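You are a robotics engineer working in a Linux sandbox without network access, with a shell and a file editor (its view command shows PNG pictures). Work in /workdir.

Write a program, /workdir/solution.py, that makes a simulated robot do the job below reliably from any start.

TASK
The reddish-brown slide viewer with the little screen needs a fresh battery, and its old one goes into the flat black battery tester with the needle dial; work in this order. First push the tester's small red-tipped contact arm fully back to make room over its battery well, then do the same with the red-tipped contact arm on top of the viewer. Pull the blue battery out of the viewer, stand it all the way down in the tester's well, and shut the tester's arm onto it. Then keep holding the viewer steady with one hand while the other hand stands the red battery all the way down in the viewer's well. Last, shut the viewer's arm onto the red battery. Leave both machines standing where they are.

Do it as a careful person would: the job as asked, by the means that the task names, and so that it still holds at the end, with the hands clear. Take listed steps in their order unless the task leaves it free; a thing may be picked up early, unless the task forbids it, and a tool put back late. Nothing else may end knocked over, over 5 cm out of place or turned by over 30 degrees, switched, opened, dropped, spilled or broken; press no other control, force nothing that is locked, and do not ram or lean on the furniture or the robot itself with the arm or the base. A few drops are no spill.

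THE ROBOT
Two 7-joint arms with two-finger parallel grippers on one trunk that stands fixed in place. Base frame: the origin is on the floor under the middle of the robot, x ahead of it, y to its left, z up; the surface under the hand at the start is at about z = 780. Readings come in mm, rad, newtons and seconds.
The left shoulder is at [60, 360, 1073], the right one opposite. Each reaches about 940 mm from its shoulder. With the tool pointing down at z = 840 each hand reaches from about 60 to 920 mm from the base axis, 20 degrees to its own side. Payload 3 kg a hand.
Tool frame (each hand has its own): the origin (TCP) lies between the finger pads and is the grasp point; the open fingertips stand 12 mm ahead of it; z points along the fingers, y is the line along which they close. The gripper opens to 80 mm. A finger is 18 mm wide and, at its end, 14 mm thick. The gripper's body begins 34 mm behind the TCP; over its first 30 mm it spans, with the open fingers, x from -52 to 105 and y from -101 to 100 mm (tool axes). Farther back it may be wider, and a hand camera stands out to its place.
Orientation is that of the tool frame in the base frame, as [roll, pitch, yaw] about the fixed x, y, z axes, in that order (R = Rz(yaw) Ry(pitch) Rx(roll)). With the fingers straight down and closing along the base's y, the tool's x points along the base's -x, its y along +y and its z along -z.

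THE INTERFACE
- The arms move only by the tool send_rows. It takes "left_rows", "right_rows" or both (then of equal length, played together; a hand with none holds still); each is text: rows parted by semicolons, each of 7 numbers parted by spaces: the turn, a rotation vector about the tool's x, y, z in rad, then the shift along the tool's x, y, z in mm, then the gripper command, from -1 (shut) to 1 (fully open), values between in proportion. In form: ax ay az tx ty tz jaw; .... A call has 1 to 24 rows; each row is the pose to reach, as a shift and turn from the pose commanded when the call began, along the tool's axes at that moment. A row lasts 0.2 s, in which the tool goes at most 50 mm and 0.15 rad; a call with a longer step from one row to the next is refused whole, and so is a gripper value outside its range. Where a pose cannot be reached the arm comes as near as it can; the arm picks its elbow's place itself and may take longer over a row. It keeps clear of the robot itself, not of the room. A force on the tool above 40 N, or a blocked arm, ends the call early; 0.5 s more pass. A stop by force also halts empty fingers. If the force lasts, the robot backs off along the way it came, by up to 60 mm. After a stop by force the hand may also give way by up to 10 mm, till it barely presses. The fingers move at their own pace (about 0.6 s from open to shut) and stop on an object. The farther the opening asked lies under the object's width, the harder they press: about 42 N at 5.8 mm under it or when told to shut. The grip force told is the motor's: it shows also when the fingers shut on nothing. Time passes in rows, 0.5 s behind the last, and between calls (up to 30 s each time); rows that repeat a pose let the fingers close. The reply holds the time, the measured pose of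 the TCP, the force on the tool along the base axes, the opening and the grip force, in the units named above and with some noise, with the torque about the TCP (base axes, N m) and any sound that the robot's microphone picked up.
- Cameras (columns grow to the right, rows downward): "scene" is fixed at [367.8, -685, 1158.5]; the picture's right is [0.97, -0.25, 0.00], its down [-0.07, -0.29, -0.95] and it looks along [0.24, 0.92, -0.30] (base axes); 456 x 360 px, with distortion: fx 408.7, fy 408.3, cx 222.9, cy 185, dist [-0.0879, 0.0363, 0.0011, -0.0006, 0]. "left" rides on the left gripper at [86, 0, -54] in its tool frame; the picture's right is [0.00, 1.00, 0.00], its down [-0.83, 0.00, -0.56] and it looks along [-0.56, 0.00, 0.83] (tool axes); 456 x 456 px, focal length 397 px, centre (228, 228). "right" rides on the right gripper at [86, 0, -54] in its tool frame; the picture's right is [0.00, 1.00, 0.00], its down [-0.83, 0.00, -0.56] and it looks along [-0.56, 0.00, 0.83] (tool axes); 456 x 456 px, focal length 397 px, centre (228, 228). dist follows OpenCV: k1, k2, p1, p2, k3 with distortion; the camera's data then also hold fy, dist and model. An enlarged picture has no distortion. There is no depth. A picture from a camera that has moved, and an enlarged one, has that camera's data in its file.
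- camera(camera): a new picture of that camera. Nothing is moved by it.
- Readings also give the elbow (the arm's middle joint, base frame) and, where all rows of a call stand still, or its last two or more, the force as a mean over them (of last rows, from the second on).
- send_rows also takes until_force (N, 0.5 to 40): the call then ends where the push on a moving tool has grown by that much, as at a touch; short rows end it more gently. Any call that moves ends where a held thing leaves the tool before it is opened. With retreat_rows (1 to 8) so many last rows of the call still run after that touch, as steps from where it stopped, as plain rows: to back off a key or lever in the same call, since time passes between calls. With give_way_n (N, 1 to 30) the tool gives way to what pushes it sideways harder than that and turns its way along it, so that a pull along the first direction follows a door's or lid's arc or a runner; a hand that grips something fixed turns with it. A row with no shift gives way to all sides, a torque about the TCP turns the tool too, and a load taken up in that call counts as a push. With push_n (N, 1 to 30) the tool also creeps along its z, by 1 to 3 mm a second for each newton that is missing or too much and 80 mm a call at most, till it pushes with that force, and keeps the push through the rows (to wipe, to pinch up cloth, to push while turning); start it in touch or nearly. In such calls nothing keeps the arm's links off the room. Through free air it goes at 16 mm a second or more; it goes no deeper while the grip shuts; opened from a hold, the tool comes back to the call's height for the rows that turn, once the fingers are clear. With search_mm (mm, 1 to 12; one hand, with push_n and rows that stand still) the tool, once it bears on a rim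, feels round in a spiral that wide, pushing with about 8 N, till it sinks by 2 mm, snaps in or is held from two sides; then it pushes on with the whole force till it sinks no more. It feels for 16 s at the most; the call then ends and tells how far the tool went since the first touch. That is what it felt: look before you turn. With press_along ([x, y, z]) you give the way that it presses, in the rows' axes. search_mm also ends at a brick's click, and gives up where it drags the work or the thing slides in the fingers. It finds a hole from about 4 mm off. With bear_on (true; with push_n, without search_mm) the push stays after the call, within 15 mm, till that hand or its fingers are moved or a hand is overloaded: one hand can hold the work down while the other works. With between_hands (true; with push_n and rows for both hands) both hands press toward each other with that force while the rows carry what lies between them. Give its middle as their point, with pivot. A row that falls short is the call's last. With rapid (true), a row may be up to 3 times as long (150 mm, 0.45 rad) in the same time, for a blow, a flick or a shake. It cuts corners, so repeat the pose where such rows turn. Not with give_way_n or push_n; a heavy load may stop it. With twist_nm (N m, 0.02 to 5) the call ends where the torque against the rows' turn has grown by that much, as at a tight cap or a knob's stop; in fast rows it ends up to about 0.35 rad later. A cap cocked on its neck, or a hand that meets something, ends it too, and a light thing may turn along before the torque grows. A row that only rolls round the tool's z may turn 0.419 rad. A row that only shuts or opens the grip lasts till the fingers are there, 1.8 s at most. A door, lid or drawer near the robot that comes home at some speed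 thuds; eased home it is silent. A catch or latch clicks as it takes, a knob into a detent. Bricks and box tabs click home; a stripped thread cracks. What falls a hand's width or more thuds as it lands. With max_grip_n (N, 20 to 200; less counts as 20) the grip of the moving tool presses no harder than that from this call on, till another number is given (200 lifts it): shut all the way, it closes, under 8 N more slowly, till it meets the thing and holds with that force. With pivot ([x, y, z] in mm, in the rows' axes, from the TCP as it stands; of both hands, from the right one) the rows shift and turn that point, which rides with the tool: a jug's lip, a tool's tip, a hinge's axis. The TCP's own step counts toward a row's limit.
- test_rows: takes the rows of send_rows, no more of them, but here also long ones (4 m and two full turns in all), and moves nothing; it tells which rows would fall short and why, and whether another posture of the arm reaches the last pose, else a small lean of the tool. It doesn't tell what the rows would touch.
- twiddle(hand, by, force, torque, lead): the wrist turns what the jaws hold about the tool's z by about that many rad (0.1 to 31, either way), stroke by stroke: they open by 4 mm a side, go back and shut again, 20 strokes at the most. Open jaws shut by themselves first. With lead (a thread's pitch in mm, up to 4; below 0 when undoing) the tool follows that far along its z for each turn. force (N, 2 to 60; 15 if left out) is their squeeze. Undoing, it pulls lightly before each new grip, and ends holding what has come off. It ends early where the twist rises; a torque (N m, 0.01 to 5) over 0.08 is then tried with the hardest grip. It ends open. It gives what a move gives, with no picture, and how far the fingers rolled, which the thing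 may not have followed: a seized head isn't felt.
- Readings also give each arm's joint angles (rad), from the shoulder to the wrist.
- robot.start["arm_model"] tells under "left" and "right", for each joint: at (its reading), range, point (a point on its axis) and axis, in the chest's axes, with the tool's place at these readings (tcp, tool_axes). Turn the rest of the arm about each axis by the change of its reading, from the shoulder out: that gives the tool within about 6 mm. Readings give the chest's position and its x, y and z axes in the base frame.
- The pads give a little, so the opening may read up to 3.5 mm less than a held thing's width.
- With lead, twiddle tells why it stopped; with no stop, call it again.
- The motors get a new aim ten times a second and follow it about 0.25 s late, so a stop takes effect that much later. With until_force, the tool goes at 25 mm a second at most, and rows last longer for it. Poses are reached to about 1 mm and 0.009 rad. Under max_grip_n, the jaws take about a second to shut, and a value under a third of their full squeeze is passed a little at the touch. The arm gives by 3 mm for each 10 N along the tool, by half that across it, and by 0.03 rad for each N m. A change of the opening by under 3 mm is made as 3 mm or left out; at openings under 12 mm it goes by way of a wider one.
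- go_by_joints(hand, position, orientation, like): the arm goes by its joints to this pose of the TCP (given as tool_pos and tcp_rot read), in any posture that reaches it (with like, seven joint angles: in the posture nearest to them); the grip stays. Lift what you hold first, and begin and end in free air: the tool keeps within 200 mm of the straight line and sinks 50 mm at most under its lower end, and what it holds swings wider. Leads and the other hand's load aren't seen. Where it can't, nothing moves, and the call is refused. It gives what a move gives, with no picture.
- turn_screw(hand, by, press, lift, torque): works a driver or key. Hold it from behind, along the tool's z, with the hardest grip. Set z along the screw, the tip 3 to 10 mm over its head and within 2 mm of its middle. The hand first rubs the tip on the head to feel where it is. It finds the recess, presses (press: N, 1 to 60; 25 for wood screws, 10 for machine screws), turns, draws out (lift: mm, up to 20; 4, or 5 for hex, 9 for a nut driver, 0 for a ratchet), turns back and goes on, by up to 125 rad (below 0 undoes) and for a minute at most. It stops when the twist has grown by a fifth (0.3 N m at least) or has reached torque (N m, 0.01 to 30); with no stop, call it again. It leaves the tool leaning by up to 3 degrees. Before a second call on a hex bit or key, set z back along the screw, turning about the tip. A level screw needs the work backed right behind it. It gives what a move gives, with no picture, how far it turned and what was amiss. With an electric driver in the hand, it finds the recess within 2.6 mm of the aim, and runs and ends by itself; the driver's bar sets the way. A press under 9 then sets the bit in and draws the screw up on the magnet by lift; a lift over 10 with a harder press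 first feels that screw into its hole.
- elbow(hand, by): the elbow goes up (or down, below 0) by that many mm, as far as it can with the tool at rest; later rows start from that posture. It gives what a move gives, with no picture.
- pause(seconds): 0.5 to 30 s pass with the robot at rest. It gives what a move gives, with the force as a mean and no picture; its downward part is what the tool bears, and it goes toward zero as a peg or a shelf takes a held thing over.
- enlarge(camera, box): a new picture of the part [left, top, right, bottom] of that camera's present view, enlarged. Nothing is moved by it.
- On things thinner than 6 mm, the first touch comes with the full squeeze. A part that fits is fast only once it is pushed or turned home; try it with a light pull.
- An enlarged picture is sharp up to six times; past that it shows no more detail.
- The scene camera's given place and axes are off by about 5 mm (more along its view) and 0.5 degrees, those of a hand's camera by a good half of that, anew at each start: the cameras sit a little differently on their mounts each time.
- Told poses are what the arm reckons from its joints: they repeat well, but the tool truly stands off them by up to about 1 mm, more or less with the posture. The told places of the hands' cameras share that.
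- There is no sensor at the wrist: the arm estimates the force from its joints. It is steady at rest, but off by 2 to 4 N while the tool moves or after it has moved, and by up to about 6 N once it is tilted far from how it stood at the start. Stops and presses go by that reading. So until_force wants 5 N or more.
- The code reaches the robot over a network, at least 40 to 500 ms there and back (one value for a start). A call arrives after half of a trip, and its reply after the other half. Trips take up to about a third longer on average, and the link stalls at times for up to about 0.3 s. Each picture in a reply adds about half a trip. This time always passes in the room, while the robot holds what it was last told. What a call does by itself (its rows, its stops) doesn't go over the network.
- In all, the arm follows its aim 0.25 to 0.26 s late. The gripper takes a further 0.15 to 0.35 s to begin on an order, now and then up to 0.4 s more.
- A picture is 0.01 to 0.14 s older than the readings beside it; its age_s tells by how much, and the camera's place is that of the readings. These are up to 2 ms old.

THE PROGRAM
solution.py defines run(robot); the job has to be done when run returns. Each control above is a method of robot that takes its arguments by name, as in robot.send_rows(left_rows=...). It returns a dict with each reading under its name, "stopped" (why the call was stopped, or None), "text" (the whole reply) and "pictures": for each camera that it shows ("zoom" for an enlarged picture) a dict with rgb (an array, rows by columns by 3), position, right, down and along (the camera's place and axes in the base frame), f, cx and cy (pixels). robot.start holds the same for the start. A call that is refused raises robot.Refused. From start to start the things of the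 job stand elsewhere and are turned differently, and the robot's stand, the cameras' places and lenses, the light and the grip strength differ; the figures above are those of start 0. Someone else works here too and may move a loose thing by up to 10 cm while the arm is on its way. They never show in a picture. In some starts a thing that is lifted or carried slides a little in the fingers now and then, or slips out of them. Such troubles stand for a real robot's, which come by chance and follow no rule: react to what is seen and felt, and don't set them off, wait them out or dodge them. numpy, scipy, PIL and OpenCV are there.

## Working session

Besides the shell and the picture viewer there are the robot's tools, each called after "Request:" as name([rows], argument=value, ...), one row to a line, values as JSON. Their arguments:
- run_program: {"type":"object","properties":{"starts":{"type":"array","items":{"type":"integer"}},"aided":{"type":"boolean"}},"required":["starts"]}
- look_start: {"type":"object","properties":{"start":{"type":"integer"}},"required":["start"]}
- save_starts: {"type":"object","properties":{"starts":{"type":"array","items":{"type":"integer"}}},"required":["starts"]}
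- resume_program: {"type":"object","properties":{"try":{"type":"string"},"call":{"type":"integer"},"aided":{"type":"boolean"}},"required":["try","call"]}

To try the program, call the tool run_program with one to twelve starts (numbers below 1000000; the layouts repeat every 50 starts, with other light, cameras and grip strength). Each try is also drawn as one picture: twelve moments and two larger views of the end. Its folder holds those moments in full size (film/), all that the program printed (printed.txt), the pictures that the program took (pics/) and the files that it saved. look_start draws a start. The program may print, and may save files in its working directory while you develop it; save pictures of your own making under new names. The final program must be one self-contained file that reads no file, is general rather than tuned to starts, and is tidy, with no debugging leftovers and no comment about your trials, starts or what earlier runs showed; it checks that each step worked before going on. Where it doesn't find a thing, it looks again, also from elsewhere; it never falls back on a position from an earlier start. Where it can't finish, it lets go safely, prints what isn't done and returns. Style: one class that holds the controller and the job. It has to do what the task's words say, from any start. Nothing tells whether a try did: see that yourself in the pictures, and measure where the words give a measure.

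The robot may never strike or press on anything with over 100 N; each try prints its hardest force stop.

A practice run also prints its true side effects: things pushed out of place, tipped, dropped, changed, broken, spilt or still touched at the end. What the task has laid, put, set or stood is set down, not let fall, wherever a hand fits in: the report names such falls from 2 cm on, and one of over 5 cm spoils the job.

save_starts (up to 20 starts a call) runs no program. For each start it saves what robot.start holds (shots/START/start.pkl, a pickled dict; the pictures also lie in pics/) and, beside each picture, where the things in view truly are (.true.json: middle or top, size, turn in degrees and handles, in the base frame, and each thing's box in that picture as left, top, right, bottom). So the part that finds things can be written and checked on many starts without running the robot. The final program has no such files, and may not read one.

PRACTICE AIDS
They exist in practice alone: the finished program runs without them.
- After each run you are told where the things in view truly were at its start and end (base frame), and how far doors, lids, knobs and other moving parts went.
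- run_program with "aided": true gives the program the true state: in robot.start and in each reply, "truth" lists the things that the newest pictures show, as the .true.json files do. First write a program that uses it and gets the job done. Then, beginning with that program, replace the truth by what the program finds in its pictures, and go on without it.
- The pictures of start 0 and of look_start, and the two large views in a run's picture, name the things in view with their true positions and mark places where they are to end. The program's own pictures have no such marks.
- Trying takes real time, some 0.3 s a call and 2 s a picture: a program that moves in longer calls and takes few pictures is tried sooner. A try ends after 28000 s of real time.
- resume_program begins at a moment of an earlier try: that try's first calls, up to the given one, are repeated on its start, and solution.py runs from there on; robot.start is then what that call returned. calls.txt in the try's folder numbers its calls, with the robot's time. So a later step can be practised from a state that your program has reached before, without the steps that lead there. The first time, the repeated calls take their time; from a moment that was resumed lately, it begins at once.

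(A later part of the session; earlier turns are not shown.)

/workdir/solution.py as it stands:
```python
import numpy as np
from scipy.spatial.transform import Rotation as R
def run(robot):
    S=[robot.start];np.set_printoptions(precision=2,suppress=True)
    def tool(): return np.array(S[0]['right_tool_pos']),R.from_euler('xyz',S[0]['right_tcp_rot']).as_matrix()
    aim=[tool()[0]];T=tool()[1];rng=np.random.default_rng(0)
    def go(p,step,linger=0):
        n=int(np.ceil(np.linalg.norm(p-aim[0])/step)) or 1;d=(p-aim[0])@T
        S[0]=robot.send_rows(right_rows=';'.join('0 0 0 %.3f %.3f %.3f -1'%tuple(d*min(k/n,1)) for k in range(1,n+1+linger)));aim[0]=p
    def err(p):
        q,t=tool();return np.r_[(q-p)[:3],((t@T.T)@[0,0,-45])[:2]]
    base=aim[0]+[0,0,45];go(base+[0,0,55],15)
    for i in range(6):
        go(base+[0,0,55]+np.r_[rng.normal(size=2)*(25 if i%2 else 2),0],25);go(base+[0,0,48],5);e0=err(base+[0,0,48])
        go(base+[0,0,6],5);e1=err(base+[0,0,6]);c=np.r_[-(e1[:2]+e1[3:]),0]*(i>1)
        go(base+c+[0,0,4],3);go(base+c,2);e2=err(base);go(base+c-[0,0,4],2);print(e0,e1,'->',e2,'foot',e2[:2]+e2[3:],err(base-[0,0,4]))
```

```bash
cd /workdir && cat src/40_see.py src/50_look.py
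```

```text
    # ---------------------------------------------------------------- seeing

    def view(self, hand):
        """A picture of the hand's camera, with the camera's told place and the arms that may be in its way."""
        picture = self.robot.camera(camera=hand)["pictures"][hand]
        rgb, place = picture["rgb"].astype("f4"), np.array(picture["position"])
        balls = [self.balls(side, self.joints(side)[None], self.state[side + "_gripper_width"]) for side in HANDS]
        centres, radii = np.vstack([b[0][0] for b in balls]), np.hstack([b[1] for b in balls])
        apart = (np.linalg.norm(centres - place, axis=1) > radii) & (radii > 5)
        return dict(hand=hand, rgb=rgb, logs=np.log(rgb + 10), place=place, centres=centres[apart], radii=radii[apart],
                    axes=np.stack([picture[key] for key in ("right", "down", "along")], 1),
                    f=picture["f"], middle=np.array([picture["cx"], picture["cy"]]) - 0.5)

    def eye(self, view, mount=None):
        """The camera's place and axes, corrected by how it sits on its mount."""
        mount = self.mount[view["hand"]] if mount is None else mount
        return view["place"] + view["axes"] @ mount[:3], view["axes"] @ Rotation.from_rotvec(mount[3:]).as_matrix()

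    def pixels(self, view, points, mount=None):
        place, axes = self.eye(view, mount)
        local = (points - place) @ axes
        return view["middle"] + view["f"] * local[..., :2] / np.maximum(local[..., 2:], 1)

    def in_sight(self, view, points, own):
        """Which points lie in the picture with nothing before them; own names the boxes that they belong to."""
        rays = self.eye(view)[0] - points
        clear = (np.abs(self.pixels(view, points) - view["middle"]) < view["middle"] - 5).all(1)
        for owner, part, origin, axes, low, high in self.boxes():
            if not own(owner, part):
                bounds = (np.array([low, high])[:, None] - (points - origin) @ axes) / (rays @ axes + 1e-9)
                clear &= bounds.max(0).min(1) < np.maximum(bounds.min(0).max(1), 0.01)
        offsets = view["centres"] - points[:, None]
        nearest = np.clip(offsets @ rays[..., None] / (rays * rays).sum(1)[:, None, None], 0, 1) * rays[:, None]
        return clear & (np.linalg.norm(offsets - nearest, axis=2) > 0.9 * view["radii"]).all(1)

    def scan(self, view, figure, guesses, shifts, width):
        """The guesses, each shifted so that its figure lies best on edges, to within width mm; the best come first."""
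        width = max(1.2, width * view["f"] / np.linalg.norm(guesses[0][:3] - view["place"]))
        soft, scores = cv2.GaussianBlur(view["logs"], (0, 0), 0.6 * width), []
        for guess in guesses:
            lines = figure(guess)
            middles, lefts = across(self.pixels(view, lines[:, :2] + shifts[:, None, None]))
            rise = sample(soft, middles + width * lefts) - sample(soft, middles - width * lefts)
            scores.append(np.tanh((rise * lines[:, 2]).sum(-1) / 0.5).mean(1))
        return [np.r_[guesses[i][:3] + shifts[scores[i].argmax()], guesses[i][3:]] for i in np.argsort(-np.max(scores, 1))]

    def match(self, view, lines, reach):
        """For each stroke the nearest clear edge within reach pixels: its pixel, its normal and the trust in it."""
        ends = self.pixels(view, lines[:, :2])
        middles, lefts = across(ends)
        steps = np.arange(-reach - 2, reach + 2.1, 0.5)
        rgb = sum(sample(view["rgb"], (k * ends[:, 0] + (1 - k) * ends[:, 1])[:, None] + steps[:, None] * lefts[:, None])
                  for k in (0.25, 0.5, 0.75)) / 3
        signal = (rgb / (rgb.mean(1, keepdims=True) + 10) * lines[:, None, 2]).sum(-1)
        rise = 6 * gaussian_filter1d(signal, 1.8, order=1, mode="nearest")
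        before, at, after = rise[:, :-2], rise[:, 1:-1], rise[:, 2:]
        merit = np.tanh(at / 0.3) * ((at >= before) & (at > after)) * np.exp(-(steps[1:-1] / reach) ** 2 / 2)
        rows, best = np.arange(len(lines)), merit.argmax(1)
        before, at, after = before[rows, best], at[rows, best], after[rows, best]
        offsets = steps[best + 1] + np.clip(0.25 * (after - before) / (2 * at - before - after + 1e-9), -0.5, 0.5)
        length = np.linalg.norm(ends[:, 1] - ends[:, 0], axis=1)
        worth = np.clip(length / 2.5, 0, 1)
        return middles + offsets[:, None] * lefts, lefts, worth * np.clip((at - 0.08) / 0.15, 0, 1) * (merit.max(1) > 0), worth

    def refine(self, view, figure, pose, prior, spread, own):
        """Fit a figure to the picture's edges. Gives its pose, how much of it shows and the share that fits."""
        shown = self.in_sight(view, figure(pose)[:, :2].mean(1), own)
        if not shown.any():
            return dict(pose=pose, shown=0, share=0.0)
        scale = view["f"] / np.linalg.norm(pose[:3] - view["place"])

        def misfits(pose, mount=None):
            return ((self.pixels(view, figure(pose)[shown, :2].mean(1), mount) - targets) * lefts).sum(1)

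        for reach in (2.0 + 1.5 * scale, 2.0 + 0.5 * scale, 2.0):
            targets, lefts, trust, worth = self.match(view, figure(pose)[shown], round(reach))
            pose = solve(misfits, trust, pose, prior, np.array(spread, float), reach / 2)
        good = trust * (np.abs(misfits(pose)) < 0.7 + 0.15 * scale)
        return dict(pose=pose, shown=worth.sum(), share=good.sum() / max(worth.sum(), 1), misfits=misfits, trust=good, mask=shown)

    def sight_machine(self, view, name, near, slack=0.6):
        """Fit the marks on a machine's top to the picture, near a pose."""
        coarse, fine = top_figure(name, 6), top_figure(name, 3)
        guesses = near + np.outer(np.linspace(-0.1, 0.1, 7), [0, 0, 0, 1])
        steps = np.arange(-9, 9.1, 1.5)
        pose = self.scan(view, lambda pose: placed(coarse, pose[:3], about_z(pose[3])), guesses,
                         combinations(steps, steps, [0]), 1.3)[0]
        known, self.machine = self.machine, dict(self.machine, **{name: pose})
        fit = self.refine(view, lambda pose: placed(fine, pose[:3], about_z(pose[3])), pose,
                          np.r_[near[:2], self.table, near[3]], (4, 4, slack, 0.06),
                          lambda owner, part: (owner, part) == (name, "body"))
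        self.machine = known
        return fit

    def level(self, view, height):
        """A grid over the table at some height, the picture's colours there, and which of them it shows."""
        xs, ys = np.arange(300, 900, GRID), np.arange(-600, 520, GRID)
        grid = combinations(xs, ys, [self.table + height]).reshape(len(xs), len(ys), 3)
        pixels = self.pixels(view, grid)
        inside = (np.abs(pixels - view["middle"]) < view["middle"]).all(-1)
        return grid, sample(view["logs"], pixels), inside

    def seek_machine(self, view, name):
        """The best fit of a machine anywhere in the picture and turned any way."""
        grid, logs, inside = self.level(view, TOP[name])
        if not inside.any():
            return dict(shown=0, share=0.0)
        logs = (logs - np.median(logs[inside], axis=0)) * inside[..., None]
        slopes = np.array(np.gradient(cv2.GaussianBlur(logs.mean(-1), (0, 0), 0.8)), "f4")
        slopes /= np.hypot(*slopes) + 0.08
        middle, yaws, scores = np.array([-35, -22, TOP[name]]), np.radians(np.arange(-180, 180, 4)), []
        marks = placed(top_figure(name, 2), -middle, np.eye(3))
        for yaw in yaws:
            lines = placed(marks, 0, about_z(yaw))
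            middles, rights = across(lines[:, :2, :2] / GRID)
            kernel = np.zeros((71, 71, 2), "f4")
            np.add.at(kernel, tuple(np.rint(middles + 35).astype(int).T), -rights * lines[:, 2, :1])
            scores.append(sum(cv2.filter2D(slopes[k], -1, kernel[..., k]) for k in (0, 1)))
        scores, fits = np.array(scores) * (cv2.GaussianBlur(logs @ PAINT[name], (0, 0), 2) > 0.25), []
        for _ in range(4):
            turn, row, column = np.unravel_index(scores.argmax(), scores.shape)
            scores[:, max(row - 4, 0):row + 5, max(column - 4, 0):column + 5] = -np.inf
            pose = np.r_[grid[row, column] - about_z(yaws[turn]) @ middle, yaws[turn]]
            fits.append(self.sight_machine(view, name, pose, 4))
        return max(fits, key=lambda fit: fit["share"] * min(fit["shown"], 40))

    def fit_mount(self, hand, name, fits):
        """Find how the camera sits on its mount from fits of one machine in pictures from all round."""
        def misfits(values):
            return np.concatenate([fit["misfits"](np.r_[values[:2], self.table, values[2]], values[3:]) for fit in fits])

        prior = np.r_[fits[0]["pose"][[0, 1, 3]], np.zeros(6)]
        values, spread = prior, np.array([10, 10, 0.1, 3, 3, 4, 0.006, 0.006, 0.006])
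        for tolerance in (50, 3, 1):
            values = solve(misfits, np.concatenate([fit["trust"] for fit in fits]), values, prior, spread, tolerance)
        self.machine[name], self.mount[hand] = np.r_[values[:2], self.table, values[2]], values[3:]

    def sight_arm(self, view, name):
        """Fit the red tip of a machine's contact arm to the picture; the pose's last value is the arm's angle."""
        origin, axes = self.frame(name)

        def corners(pose):
            return pose[:3] + TIP_CORNERS @ arm_axes(pose[3]) @ axes.T

        def outline(pose):
            hull = cv2.convexHull(self.pixels(view, corners(pose)).astype("f4"), clockwise=True, returnPoints=False)
            return np.append(hull, hull[0])

        guesses = [np.r_[origin + axes @ hinge(name), angle] for angle in np.radians(np.arange(-2, 104, 1.5))]
        pose = self.scan(view, lambda pose: strokes(corners(pose)[outline(pose)], TINT["red"], 2), guesses,
                         np.zeros((1, 3)), 0.7)[0]
        lines = strokes(TIP_CORNERS[outline(pose)], TINT["red"], 2)
        fit = self.refine(view, lambda pose: placed(lines, pose[:3], axes @ arm_axes(pose[3]).T), pose, pose,
                          (0.1, 0.1, 0.1, 0.1), lambda owner, part: (owner, part) == (name, "arm"))
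        tips = self.pixels(view, np.array([corners(fit["pose"] + [0, 0, 0, turn]).mean(0) for turn in (0, 0.05)]))
        return dict(fit, telling=np.linalg.norm(tips[1] - tips[0]))

    def sight_cell(self, view, colour, guesses, shifts, spread, owner=None, tries=1):
        """Fit a battery to the picture, starting from the likeliest of the guesses and shifts."""
        eye = self.eye(view)[0]

        def figure(pose):
            return cell_figure(colour, pose, eye)

        def own(whose, part):
            return part == "cell" and whose in (colour, owner)

        fits = [self.refine(view, figure, pose, pose, spread, own) for pose in self.scan(view, figure, guesses, shifts, 1.2)[:tries]]
        return max(fits, key=lambda fit: fit["share"])

    def sight_loose(self, view, colour, near):
        """Fit a battery that stands or lies close to a pose."""
        steps, lying = np.arange(-12, 12.1, 1.5), near[4] > 1
        guesses = near + np.outer(np.linspace(-0.3, 0.3, 7) if lying else [0], [0, 0, 0, 1, 0])
        return self.sight_cell(view, colour, guesses, combinations(steps, steps, [0]), (4, 4, 0.5, 0.1 * lying, 0))

    def sight_in_well(self, view, colour, name):
        steps = np.arange(-2, 2.1, 1)
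        return self.sight_cell(view, colour, [cell_pose(self.frame(name)[0] + FLOOR[name] * UP, UP)],
                               combinations(steps, steps, [0]), (1, 1, 0.5, 0, 0), name)

    def sight_load(self, view, colour):
        """Fit the battery in the camera's own hand, where it may have slid and turned between the fingers."""
        tcp, turn = self.tool(view["hand"])
        foot, axis = np.array(self.carried[view["hand"]]) @ turn.T
        ahead = np.cross(turn[:, 1], UP)
        heading, tilt, guesses = np.arctan2(ahead[1], ahead[0]), np.arctan2(axis @ ahead, axis[2]), []
        for angle in np.linspace(-0.5, 0.5, 21):
            middle = Rotation.from_rotvec(angle * turn[:, 1]).apply(foot + axis * CELL_LENGTH / 2)
            guesses.append(np.r_[tcp + middle, heading, tilt + angle])
        steps, axes = np.arange(-2, 2.1, 1), [ahead, UP, turn[:, 1]]
        kept = self.sight_cell(view, colour, guesses[10:11], combinations(steps, steps, steps) @ axes, (1, 1, 1, 0, 0.001))
        shifts = combinations(np.arange(-9, 9.1, 1.2), np.arange(-12, 6.1, 1.5), steps[1:-1]) @ axes
        slid = self.sight_cell(view, colour, guesses, shifts, (3, 3, 3, 0, 0.1), tries=8)
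        return slid if (slid["share"] - kept["share"]) * slid["shown"] > 6 else kept

    def support(self, place):
        """The height above the table of what lies beneath a place."""
        for name in self.machine:
            origin, axes = self.frame(name)
            local = ((place - origin) @ axes)[:2]
            if (local > BODY[name][0][:2]).all() and (local < BODY[name][1][:2]).all():
                return TOP[name]
        return 0.0

    def patches(self, view, tint, height, count):
        """The places at some height where small patches stand out most by a tint."""
        grid, logs, inside = self.level(view, height)
        raised = cv2.morphologyEx(cv2.GaussianBlur(logs @ tint, (0, 0), 1), cv2.MORPH_TOPHAT, np.ones((19, 19)))
        amount, spots = cv2.GaussianBlur(np.clip(raised - 0.1, 0, 0.5), (0, 0), 2.5) * inside, []
        while amount.max() > 0.04 and len(spots) < count:
            spots.append(grid.reshape(-1, 3)[amount.argmax()])
            amount[np.linalg.norm(grid - spots[-1], axis=-1) < 28] = 0
        return spots

    def vividness(self, view, colour, pose):
        """By how much the near side of a battery's label outdoes its silver head in the colour's tint."""
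        foot, axis = cell_ends(pose)
        near = np.cross(axis, np.cross(self.eye(view)[0] - foot, axis))
        label = foot + CELL_RADIUS * near / np.linalg.norm(near) + np.outer(np.arange(8, 34, 2), axis)
        tints = sample(view["logs"], self.pixels(view, np.vstack([label, foot + GRIP_HEIGHT * axis]))) @ TINT[colour]
        return np.percentile(tints[:-1], 70) - tints[-1]

    def seek_cell(self, view, colour):
        """The best fit of a battery that stands or lies anywhere on the table or on a machine."""
        eye, steps, fits = self.eye(view)[0], np.arange(-15, 15.1, 2), []
        labels, caps = self.patches(view, TINT[colour], 18, 8), self.patches(view, SILVER, CAP, 8)
        for number, spot in enumerate(labels + caps):
            for height in (0, *TOP.values()):
                x, y, z = spot + (eye - spot) * height / (eye - spot)[2]
                if self.support(np.array([x, y, z])) == height:
                    standing = [np.array([x, y, self.table + height + CELL_LENGTH / 2, 0, 0])]
                    lying = [np.array([x, y, self.table + height + CELL_RADIUS, heading, np.pi / 2])
                             for heading in np.radians(np.arange(0, 360, 12))]
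                    fits += [self.sight_cell(view, colour, guesses, combinations(steps, steps, [0]), (4, 4, 1.5, turn, 0))
                             for guesses, turn in ((standing, 0), (lying, 0.1))[:1 + (number < len(labels))]]
        fits = [fit for fit in fits if self.vividness(view, colour, fit["pose"]) > VIVID[colour]]
        return max(fits, key=lambda fit: fit["share"] * min(fit["shown"], 35), default=dict(shown=0, share=0.0))

    # ---------------------------------------------------------------- looking

    def face(self, name, lean, hands=HANDS):
        """Point one of the hands at a machine from a little way off, for its camera to see it. Gives the hand, or None."""
        origin, axes = self.frame(name)
        heading, extra = self.random.uniform((0, -0.4), (2 * np.pi, 0.4), (100, 2)).T
        turns = attitude(heading, lean + extra, 0)
        places = origin + axes @ [-25, -8, TOP[name]] - 130 * turns[:, :, 2]
        ways = [way for hand in hands for way in self.feasible(
            hand, turns, places[:, None], 25 * np.abs(extra), lambda owner, part: False, 0.1, 80)]
        return next((way["hand"] for way in cheapest(self.nearby(ways))[:4] if self.take_up(way)), None)

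    def overlook(self, hand, x, y):
        """Hold the hand's camera high above a place on the table, looking straight down."""
        swivel = np.linspace(-1.5, 1.5, 7)
        turns = attitude(np.pi + swivel, CAMERA_TILT, np.pi)
        places = np.array([x, y, self.table + 480]) - turns @ CAMERA_PLACE
        ways = self.feasible(hand, turns, places[:, None], 18 * np.abs(swivel), lambda owner, part: False, 0, 80)
        return any(self.take_up(way) for way in ways[:2])

    def looks(self):
        """Pictures from where the hands are, from over each open and empty well, and from high above the table."""
        self.let_go()
        yield from map(self.view, HANDS)
        for name in list(self.machine):
            hand = self.is_open(name) and not self.loaded[name] and self.face(name, 0.2)
            if hand:
                yield self.view(hand)
        for hand, x, y in LOOKOUTS:
            if self.overlook(hand, x, y):
                yield self.view(hand)

    def find_machines(self, *names):
        missing = list(names)
        for view in self.looks():
            for name in missing.copy():
                fit = self.seek_machine(view, name)
                if trusted(fit, 40, 0.75):
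                    self.machine[name] = np.r_[fit["pose"][:2], self.table, fit["pose"][3]]
                    missing.remove(name)
            if not missing:
                return
        raise RuntimeError(f"the {missing[0]} is nowhere to be seen")

    def find_cell(self, colour):
        for view in self.looks():
            for name in self.machine:
                if self.is_open(name) and not self.loaded[name] and self.in_well(view, colour, name):
                    self.loaded[name] = colour
                    return
            fit = self.seek_cell(view, colour)
            if trusted(fit, 30, 0.62):
                self.loose[colour] = fit["pose"]
                return
        raise RuntimeError(f"the {colour} battery is nowhere to be seen")

    def calibrate(self, hand):
        """Roll the hand above a machine and work out from three pictures how its camera is mounted."""
        low, high = self.chain[hand]["low"][6], self.chain[hand]["high"][6]
        for name in ("tester", "tester", "viewer", "viewer"):
            if self.face(name, 0, [hand]):
                posture, fits = self.joints(hand), []
                rolls = (low + high) / 2 + np.array([-1.9, 0, 1.9])
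                for roll in rolls if posture[6] < rolls[1] else rolls[::-1]:
                    way = np.r_[posture[:6], roll]
                    if self.go(hand, way) or self.park(OTHER[hand]) and self.go(hand, way):
                        fits.append(self.sight_machine(self.view(hand), name, self.machine[name], 4))
                if sum(trusted(fit, 40) for fit in fits) == 3:
                    return self.fit_mount(hand, name, fits)
                self.find_machines(name)
        raise RuntimeError(f"the {hand} camera gets no clear view of either machine")

    def check_machine(self, view, name):
        """Correct the machine's pose by the picture. False if it has moved so that plans have to be made anew."""
        known = self.machine[name]
        way = self.eye(view)[0] - known[:3] - TOP[name] * UP
        if way[2] < 0.45 * np.linalg.norm(way):
            return True
        fit = self.sight_machine(view, name, known)
        if fit["shown"] < 20:
            return True
        if not trusted(fit, 20):
            self.find_machines(name)
            return False
        self.machine[name] = fit["pose"]
        return np.linalg.norm(fit["pose"][:2] - known[:2]) < 8 and abs(fit["pose"][3] - known[3]) < 0.08

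    def check_arm(self, hand, name):
        """Read the contact arm's angle from a picture that shows it well."""
        for _ in range(4):
            view = self.view(hand)
            if self.check_machine(view, name):
                fit = self.sight_arm(view, name)
                if trusted(fit, 10, 0.45) and fit["telling"] > 2.5:
                    self.angle[name] = fit["pose"][3]
                    return
            self.let_go()
            hand = self.face(name, 0.5) or hand
        raise RuntimeError(f"the {name}'s contact arm can't be made out")

    def check_load(self, view, colour, tilt=0.05):
        """Correct the carried battery's place in the hand by the picture. True if it is there and upright."""
        hand = view["hand"]
        if not self.carried[hand]:
            return False
        fit = self.sight_load(view, colour)
        tcp, turn = self.tool(hand)
        if trusted(fit, 22, 0.4):
            foot, axis = cell_ends(fit["pose"])
            self.carried[hand] = ((foot - tcp) @ turn, axis @ turn)
        return turn[2] @ self.carried[hand][1] > np.cos(tilt)

    def in_well(self, view, colour, name):
        return trusted(self.sight_in_well(view, colour, name), 12, 0.3)

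    def is_open(self, name):
        return self.angle[name] > ARM_OPEN - 0.07

    def is_shut(self, name):
        return self.angle[name] < ARM_SHUT + 0.04
```

```bash
cd /workdir && cat src/60_job.py src/90_run.py; cat dev/aid.py; cat mk.sh
```

```text
    # ---------------------------------------------------------------- the job

    def engage(self, name, ways_for, gap, steady=True):
        """Bring a hand to the start of one of the ways, with the other one holding the machine steady, or None."""
        if not (steady and self.still_held()):
            self.let_go()
        way, hold = self.pair_up(name, ways_for) if steady else (next(iter(cheapest(ways_for(2))), None), None)
        if hold is not self.holding:
            self.let_go()
        if way and self.carried[way["hand"]] and hold is not self.holding:
            self.take_up(way)
        if way and (hold is self.holding or self.hold(hold)):
            if not self.carried[way["hand"]]:
                self.set_jaw(way["hand"], gap)
            if np.linalg.norm(self.joints(way["hand"]) - way["joints"]) < 0.05 or self.take_up(way):
                return way
        self.let_go()
        return None

    def swing(self, name, opening):
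        """Push the machine's contact arm fully back, or shut it onto the battery, harder with each attempt."""
        presses = 0
        for _ in range(8):
            way = self.engage(name, lambda effort: self.ways_to_swing(name, opening, effort), 0)
            if not (way and self.check_machine(self.view(way["hand"]), name)):
                continue
            hand, (origin, axes) = way["hand"], self.frame(name)
            path = origin + (self.opening_path if opening else self.shutting_path)(name, axes.T @ way["turn"]) @ axes.T
            onward = axes @ (arm_axes(ARM_OPEN)[2] if opening else -UP)
            depth, force = (2 * presses, 8) if opening else (8 + 3 * presses, 14 + 7 * presses)
            if self.follow(hand, path[1:-1], step=[30, 6] + [9] * 8):
                self.follow(hand, [path[-1] + depth * onward], step=2, until_force=force)
                presses = min(presses + 1, 2)
            back = self.aim[hand][0] - 10 * onward
            self.follow(hand, [back, back + (20 if opening else 40) * UP - 25 * way["turn"][:, 2]], step=[10, 30])
            self.angle[name] = ARM_OPEN if opening else ARM_SHUT
            self.check_arm(hand, name)
            if (self.is_open if opening else self.is_shut)(name):
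                self.angle[name] = ARM_OPEN if opening else ARM_SHUT
                return
        raise RuntimeError(f"the {name}'s contact arm would not {'open' if opening else 'shut'}")

    def grasp(self, hand, pose, height):
        """Close the fingers on the battery at a pose and lift it to a height."""
        self.set_jaw(hand, 0)
        (tcp, turn), width = self.tool(hand), self.state[hand + "_gripper_width"]
        if width > 1.5 * CELL_RADIUS:
            squared = np.array([1, 0, 1] if width < 3 * CELL_RADIUS else [0, 1, 0]) * (cell_ends(pose)[1] @ turn)
            axis = squared / np.linalg.norm(squared)
            self.carried[hand] = ((pose[:3] - tcp) @ turn * [1, 0, 1] - axis * CELL_LENGTH / 2, axis)
        if not self.rise(hand, height):
            self.rise(hand, height)

    def release(self, hand, gap, height):
        self.carried[hand] = None
        self.set_jaw(hand, gap)
        self.rise(hand, height)

    def pull(self, source, name):
        """Take the battery out of one machine's well, with a grip that suits the named machine too."""
        onward = self.ways_at_well(name, 2)
        way = self.engage(source, lambda effort: favour(self.ways_at_well(source, effort), onward), CELL_GAP)
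        if way and self.check_machine(self.view(way["hand"]), source):
            hand, foot = way["hand"], self.frame(source)[0] + FLOOR[source] * UP
            place = foot - grip_offset(way["turn"])
            self.follow(hand, [place + 70 * UP, place + 30 * UP], step=25)
            if self.follow(hand, [place], step=5, until_force=10):
                self.grasp(hand, cell_pose(foot, UP), way["path"][0, 2])
            else:
                self.rise(hand, way["path"][0, 2])
            self.loaded[source] = None

    def pick(self, colour, name):
        """Take up a loose battery, if it stands with a grip that suits the named machine, watching it on the way down."""
        self.let_go()
        pose, ways = self.loose[colour], self.ways_to_pick(colour, 1) or self.ways_to_pick(colour, 4)
        if pose[4] < 1:
            goal, _ = self.pair_up(name, lambda effort: favour(self.ways_at_well(name, effort), ways))
            ways = favour(ways, [goal] if goal else [])
        if not ways:
            self.loose.pop(colour)
            return
        way = cheapest(ways)[0]
        hand, height = way["hand"], way["path"][0, 2]
        self.set_jaw(hand, way["gap"])
        if not self.take_up(way):
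            return
        for above in (32, 0, None):
            fit = self.sight_loose(self.view(hand), colour, self.loose[colour])
            if not trusted(fit, 20, 0.4):
                self.loose.pop(colour)
                break
            self.loose[colour] = fit["pose"]
            place = way["path"][-1] + fit["pose"][:3] - pose[:3]
            if np.linalg.norm(fit["pose"][:3] - pose[:3]) > 12 or abs(fit["pose"][3] - pose[3]) > 0.15:
                break
            if above is None:
                if np.linalg.norm(place - self.tool(hand)[0]) < 5:
                    return self.grasp(hand, self.loose.pop(colour), height)
            elif not self.follow(hand, [place + above * UP], step=5, until_force=10):
                break
        self.rise(hand, height)

    def set_down(self, hand, colour):
        """Put the carried battery on a free patch of the table."""
        self.let_go()
        for _ in range(5):
            way = next(iter(self.ways_to_set_down(hand)), None) if self.carried[hand] else None
            if way and self.take_up(way) and (self.carried[hand] if way["lying"] else self.check_load(self.view(hand), colour, 0.12)):
                (place, turn), (foot, axis) = self.aim[hand], self.carried[hand]
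                lowest = place[2] + turn[2] @ foot - self.table - CELL_RADIUS * way["lying"]
                self.follow(hand, place - np.outer([lowest - 8, lowest + 5], UP), step=[5, 2], until_force=7)
                pose = cell_pose(self.tool(hand)[0] + turn @ foot, turn @ axis)
                pose[[2, 4]] = (self.table + CELL_RADIUS, np.pi / 2) if way["lying"] else (self.table + CELL_LENGTH / 2, 0)
                self.loose[colour] = pose
                return self.release(hand, self.state[hand + "_gripper_width"] + 22, place[2])

    def lower(self, hand, colour, name):
        """Stand the carried battery all the way down in the well beneath it and let go; on the rim, try a little aside."""
        height, depth = self.aim[hand][0][2], TOP[name] - FLOOR[name]

        def seat():
            origin, axes = self.frame(name)
            foot, axis = self.carried[hand]
            return origin + axes @ nudge + (FLOOR[name] + 10) * UP - self.aim[hand][1] @ (foot + 10 * axis)

        for nudge in NUDGES:
            view = self.view(hand)
            if not (self.check_machine(view, name) and self.check_load(view, colour)):
                return False
            place = seat()
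            above = self.follow(hand, place + np.outer([78, depth + 6], UP), step=5, until_force=8)
            if above and self.check_load(self.view(hand), colour) and (name == "tester" or self.still_held()):
                if np.linalg.norm(seat() - place) > 1.2:
                    place = seat()
                self.follow(hand, place + np.outer([depth + 4, depth - 4, 4, -4], UP), step=[3, 2, 5, 2], until_force=7)
                if self.carried[hand] and self.tool(hand)[0][2] < place[2] + 6:
                    self.release(hand, CELL_GAP, height)
                    return True
            self.rise(hand, height)
            if name == "viewer" and not self.still_held():
                return False
        return False

    def insert(self, hand, colour, name):
        """Stand the carried battery in the machine's well; if that fails, on the table, to be gripped afresh."""
        for _ in range(4):
            if not self.carried[hand]:
                return False
            way = self.engage(name, lambda effort: self.ways_at_well(name, effort), 0, name == "viewer")
            if way and self.lower(hand, colour, name):
                view = self.view(hand)
                if self.check_machine(view, name) and self.in_well(view, colour, name):
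                    self.loaded[name] = colour
                else:
                    self.find_cell(colour)
                return self.loaded[name] == colour
        self.set_down(hand, colour)
        return False

    def bring(self, colour, name):
        """Get a battery from wherever it is into the machine's well."""
        for _ in range(20):
            source = next((source for source in self.loaded if self.loaded[source] == colour), None)
            if self.carrier():
                if self.insert(self.carrier(), colour, name):
                    return
            elif source:
                self.pull(source, name)
            elif colour in self.loose:
                self.pick(colour, name)
            else:
                self.find_cell(colour)
        raise RuntimeError(f"the {colour} battery would not go into the {name}")

    def survey(self):
        self.find_machines("viewer", "tester")
        self.find_cell("red")
        for hand in HANDS:
            self.calibrate(hand)
        for _ in range(3):
            hand = self.face("viewer", 0)
            if hand and self.check_machine(self.view(hand), "viewer"):
                break

    def stand_clear(self, colour):
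        """Put down what is still carried and take both hands away."""
        self.let_go()
        if self.carrier():
            self.set_down(self.carrier(), colour)
        for hand in sorted(HANDS, key=lambda hand: -self.tool(hand)[0][2]):
            self.park(hand)

    def work(self):
        steps = [("find the machines and the red battery", self.survey),
                 ("push the tester's contact arm back", lambda: self.swing("tester", True)),
                 ("push the viewer's contact arm back", lambda: self.swing("viewer", True)),
                 ("move the blue battery into the tester", lambda: self.bring("blue", "tester")),
                 ("shut the tester's contact arm", lambda: self.swing("tester", False)),
                 ("stand the red battery in the viewer", lambda: self.bring("red", "viewer")),
                 ("shut the viewer's contact arm", lambda: self.swing("viewer", False))]
        try:
            while steps:
                steps[0][1]()
                steps.pop(0)
        except (RuntimeError, self.robot.Refused) as trouble:
            print(f"Stopped: {trouble}. Not done: {'; '.join(words for words, _ in steps)}.")
        self.stand_clear("red" if self.loaded["tester"] else "blue")


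def run(robot):
    BatterySwap(robot).work()


import pickle, time, sys, traceback
T0=time.time();LOG=open('log.txt','w');DEPTH=[0];N=[0];TRUTH=[[]];B_=BatterySwap
def fmt(v):
        if 'rgb' in v: return '#%d'%v['n']
        if 'share' in v: return 'fit(%.0f %.2f %s%s)'%(v['shown'],v['share'],fmt(v.get('pose',0)),' tell %.1f'%v['telling'] if 'telling' in v else '')
        if 'cost' in v: return 'way(%s c%.0f lean%.2f%s)'%(v['hand'],v['cost'],np.arccos(-v['turn'][2,2]),' g%s'%fmt(v['grip']) if 'grip' in v else '')
        return '{'+', '.join('%s:%s'%(k,fmt(x)) for k,x in v.items())+'}'
    if isinstance(v,np.ndarray): return '['+' '.join(('%.1f' if abs(x)>7 else '%.3f')%x for x in v.ravel()[:9])+']'
    if isinstance(v,(tuple,list)): return '('+', '.join(map(fmt,v[:4]))+')'
    if callable(v): return '_'
    if isinstance(v,(float,np.floating)): return '%.2f'%v
    return str(v)
def log(self,*a): print('%5.0f %4d %3d'%(self.state['time_s'],time.time()-T0,CALLS[0]),' '*DEPTH[0],*a,file=LOG,flush=True)
CALLS=[0]
def wrap_(name,enter=False,extra=None):
    f=getattr(B_,name)
    def g(self,*a,**k):
        if enter: log(self,'>',name,*map(fmt,a))
        DEPTH[0]+=1
        try: r=f(self,*a,**k)
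        finally: DEPTH[0]-=1
        if not enter or r is not None or extra: log(self,'<' if enter else '=',name,*map(fmt,a),'->',fmt(r),extra(self,r,*a) if extra else '')
        return r
    setattr(B_,name,g)
def t_machine(self,r,view,name,*a):
    w=[t for t in view['truth'] if t['name'].startswith(name) and t['name'].endswith(' well')]
    if not w or 'pose' not in r: return ''
    e=r['pose'][:2]-w[0]['top'][:2];return 'ERR %.1f %.1f %.1f yaw %.1f'%(*e,r['pose'][2]-780,(np.degrees(r['pose'][3])-w[0]['yaw']+180)%360-180)
def t_arm(self,r,view,name):
    return ' '.join('deg %.1f TRUE %.1f'%(np.degrees(r['pose'][3]),t['now']) for t in view['truth'] if t['name']==name+' contact arm')
def t_cell(self,r,view,*a):
    B=[t for t in view['truth'] if t['name']=='battery']
    if not B or 'pose' not in r: return ''
    t=min(B,key=lambda t:np.linalg.norm(t['centre']-r['pose'][:3]));return 'ERR %.1f %.1f %.1f tilt %.1f TRUE %d'%(*(r['pose'][:3]-t['centre']),np.degrees(r['pose'][4]),t['tilt'])
for n in 'swing pull pick set_down lower insert find_machines find_cell calibrate hold stand_clear'.split(): wrap_(n,True)
for n in 'pair_up face overlook'.split(): wrap_(n)
wrap_('fit_mount',extra=lambda self,r,hand,name,f:fmt(self.mount[hand])+fmt(self.machine[name]))
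wrap_('grasp',extra=lambda self,r,hand,*a:'w %.1f'%self.state[hand+'_gripper_width'])
wrap_('release',extra=lambda self,r,hand,*a:'')
wrap_('seek_machine',extra=t_machine);wrap_('sight_arm',extra=t_arm)
for n in 'sight_loose sight_load sight_in_well seek_cell'.split(): wrap_(n,extra=t_cell)
_sm=B_.sight_machine
def _sm2(self,view,name,*a):
    r=_sm(self,view,name,*a)
    if sys._getframe(1).f_code.co_name!='seek_machine': log(self,'= sight_machine',fmt(view),name,fmt(r),t_machine(self,r,view,name))
    return r
B_.sight_machine=_sm2
_settle=B_.settle_aim
def _s2(self,hand,reply,place,turn):
    had=self.carrier();ok=_settle(self,hand,reply,place,turn);CALLS[0]+=1
    if reply['stopped']: log(self,'STOP',sys._getframe(2).f_code.co_name,reply['stopped'][:110],'short',fmt(place-self.tool(hand)[0]),'F',reply[hand+'_wrist_force'])
    elif not ok: log(self,'SHORT',sys._getframe(2).f_code.co_name,fmt(place-self.tool(hand)[0]),'F',reply[hand+'_wrist_force'])
    if had and not self.carrier(): log(self,'LOST',had)
    return ok
B_.settle_aim=_s2
_view=B_.view
def _v2(self,hand):
    cam=self.robot.camera;got=[]
    class P:
        def camera(s,**k): got.append(cam(**k));return got[0]
    real,self.robot=self.robot,P()
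    try: v=_view(self,hand)
    finally: self.robot=real
    T=got[0].get('truth') or [];T=T['things'] if isinstance(T,dict) else T
    N[0]+=1;CALLS[0]+=1;tag=sys._getframe(1).f_code.co_name;v.update(n=N[0],truth=T)
    pickle.dump(dict(pic=got[0]['pictures'][hand],truth=T,state={k:x for k,x in self.state.items() if k not in('pictures','truth','text')},hand=hand,tag=tag,
        me={k:getattr(self,k) for k in 'mount machine angle loaded loose carried'.split()}),open('%02d_%s_%s.pkl'%(N[0],hand,tag),'wb'))
    return v
B_.view=_v2
#!/bin/bash
cd /workdir; cat src/*.py "$@" > solution.py; python3 -m py_compile solution.py
```

```bash
cd /workdir && cp -r src src_v3 && ls runs | tail -30 && ls runs/014_start78 | head -80 && cat dev/replay.py && cat dev/summ.py
```

```text
011_start6
011_start61
011_start62
011_start7
011_start8
011_start9
012_start0
012_start1
012_start10
012_start2
013_start0
013_start1
013_start10
013_start2
014_start112
014_start55
014_start68
014_start69
014_start70
014_start72
014_start74
014_start77
014_start78
014_start85
014_start87
014_start89
015_start68
016_start68
017_start85
018_start85
01_left_looks.pkl
02_right_looks.pkl
03_left_looks.pkl
04_left_calibrate.pkl
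05_left_calibrate.pkl
06_left_calibrate.pkl
07_right_calibrate.pkl
08_right_calibrate.pkl
09_right_calibrate.pkl
10_right_survey.pkl
11_left_hold.pkl
12_right_swing.pkl
13_right_check_arm.pkl
14_right_hold.pkl
15_left_swing.pkl
16_left_check_arm.pkl
17_left_hold.pkl
18_right_pull.pkl
19_right_lower.pkl
20_right_lower.pkl
21_right_lower.pkl
22_right_lower.pkl
23_right_insert.pkl
24_left_hold.pkl
25_right_swing.pkl
26_right_check_arm.pkl
27_left_pick.pkl
28_left_pick.pkl
29_left_pick.pkl
30_right_hold.pkl
31_right_hold.pkl
32_right_hold.pkl
33_right_hold.pkl
34_left_set_down.pkl
35_left_pick.pkl
36_left_pick.pkl
37_left_pick.pkl
38_right_hold.pkl
39_left_lower.pkl
40_left_lower.pkl
41_left_insert.pkl
42_left_hold.pkl
43_right_swing.pkl
44_right_check_arm.pkl
45_left_check_arm.pkl
calls.txt
film
film.png
log.txt
pics
printed.txt
solution.py
import sys,pickle,glob,re,numpy as np,cv2,time
sys.path.insert(0,'/workdir')
import solution as S
from solution import *
START=pickle.load(open('/workdir/shots/0/start.pkl','rb'))
class R:
    start=START
    class Refused(Exception): pass
def make(): return BatterySwap(R())
def truth_pose(T,name):
    w=[t for t in T if t['name'].endswith('well') and name in t['name']]
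    return np.array([*w[0]['top'][:2],780,np.radians(w[0]['yaw'])]) if w else None
def load(b,f):
    d=pickle.load(open(f,'rb'));b.state=dict(START,**d['state']);T=d['truth']
    for name in('viewer','tester'):
        p=truth_pose(T,name)
        if p is not None:
            b.machine[name]=p
            b.loaded[name]=any(t['name']=='battery' and np.hypot(*(t['centre'][:2]-p[:2]))<5 and t['centre'][2]<780+FLOOR[name]+28 for t in T)
        for t in T:
            if t['name']==name+' contact arm': b.angle[name]=np.radians(t['now'])
    b.robot.camera=lambda camera:dict(pictures={camera:d['pic']})
    return d,b.view(d['hand'])
def draw(b,view,lines,mask=None,good=None,s=2):
    im=cv2.resize(view['rgb'].astype('u1'),None,fx=s,fy=s,interpolation=cv2.INTER_CUBIC)
    if mask is not None: lines=lines[mask]
    P=(b.pixels(view,lines[:,:2].mean(1))+.5)*s-.5
    for i,p in enumerate(P): cv2.circle(im,(int(round(p[0]*16)),int(round(p[1]*16))),20,(0,255,0) if good is None or good[i]>.3 else (255,0,255),-1,cv2.LINE_AA,4)
    return im
def sheet(f,ims,cols):
    ims=list(ims)
    while len(ims)%cols: ims.append(ims[0]*0)
    cv2.imwrite(f,np.vstack([np.hstack(ims[i:i+cols]) for i in range(0,len(ims),cols)])[...,::-1])
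def wrap(a): return (a+np.pi)%(2*np.pi)-np.pi
def load2(b,f):
    d=pickle.load(open(f,'rb'));b.state=dict(START,**d['state'])
    for k,v in d['me'].items(): setattr(b,k,v)
    b.robot.camera=lambda camera:dict(pictures={camera:d['pic']})
    return d,b.view(d['hand'])
def crop(b,view,figs,centre,half=70,s=4):
    c=np.rint(b.pixels(view,centre[None])[0]).astype(int);M=np.array([[s,0,-(c[0]-half-.5)*s-.5],[0,s,-(c[1]-half-.5)*s-.5]],float)
    im=cv2.warpAffine((255*(view['rgb']/255)**.6).astype('u1'),M,(2*half*s,2*half*s),flags=cv2.INTER_CUBIC)
    for lines,col in figs:
        for p in b.pixels(view,lines[:,:2].mean(1))@M[:,:2].T+M[:,2]: cv2.circle(im,(int(round(p[0]*16)),int(round(p[1]*16))),22,col,-1,cv2.LINE_AA,4)
    return im
import sys,glob,re,numpy as np,collections
S=collections.defaultdict(list)
for run in sorted(glob.glob(f'/workdir/runs/{sys.argv[1]}*')):
    L=open(run+'/log.txt').read().split('\n');c=collections.Counter();odd=[]
    for i,l in enumerate(L):
        w=l.split()
        if len(w)<5: continue
        if w[3]=='>': c[w[4]]+=1
        if w[4] in('overlook','face'): c[w[4]]+=1
        m=re.search(r'fit\((\d+) ([\d.]+)',l)
        if m and w[4] in('sight_machine','sight_arm','sight_load','sight_loose','sight_in_well'):
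            sh,q=int(m[1]),float(m[2]);k=w[4]+' '+(w[6] if w[4] in('sight_machine','sight_arm','sight_load') else '')
            e=re.search(r'ERR (\S+) (\S+) (\S+)',l);a=re.search(r'tell ([\d.]+)\) deg (\S+) TRUE (\S+)',l)
            if a and float(a[1])>2.5: S[k+(' open' if float(a[3])>50 else ' shut')].append((sh,q,float(a[2])-float(a[3]),0,run))
            elif w[4]!='sight_arm' and sh>=12 and (c['swing'] or w[4]!='sight_machine'): S[k].append((sh,q,np.hypot(float(e[1]),float(e[2])) if e else np.nan,float(e[3]) if e else np.nan,run))
            t=re.search(r'tilt (\S+)',l)
            if w[4]=='sight_load' and t and abs(float(t[1]))>2 or q<{'sight_machine':.55,'sight_in_well':.3}.get(w[4],.45) and sh>=12: odd.append(l)
        elif 'STOP' in l and 'as much as' not in l or 'LOST' in l or w[-1]=='False' and w[3]!='>' or 'SHORT' in l and w[4] not in('rise','swing') or '(None, None)' in l: odd.append(l)
        elif 'STOP' in l and w[4] not in('hold','swing') and not(w[4]=='lower' and -6.5<float(re.search(r'short \[\S+ \S+ (\S+)\]',l)[1])<0): odd.append(l)
    norm=dict(find_machines=1,find_cell=1,calibrate=2,swing=4,pull=1,pick=1,insert=2,lower=2,stand_clear=1)
    print(run.split('/')[-1],L[-2].split()[:3],{k:v for k,v in c.items() if norm.get(k)!=v},open(run+'/printed.txt').read()[:200].strip())
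    for l in odd[:int(sys.argv[2]) if len(sys.argv)>2 else 8]: print('    ',re.sub(r' +',' ',l).replace('the force on the tool changed by as much as was asked; the commanded pose now','asked')[:170])
for k in sorted(S):
    a=np.array([r[:4] for r in S[k]]);q=lambda c:'%.2f/%.2f/%.2f'%tuple(np.nanpercentile(a[:,c],[0,50,100]))
    print(f'{k:24s}{len(a):3d} shown {q(0)} share {q(1)} | {q(2)} | {q(3)}',S[k][a[:,1].argmin()][4].split('_')[-1])
```

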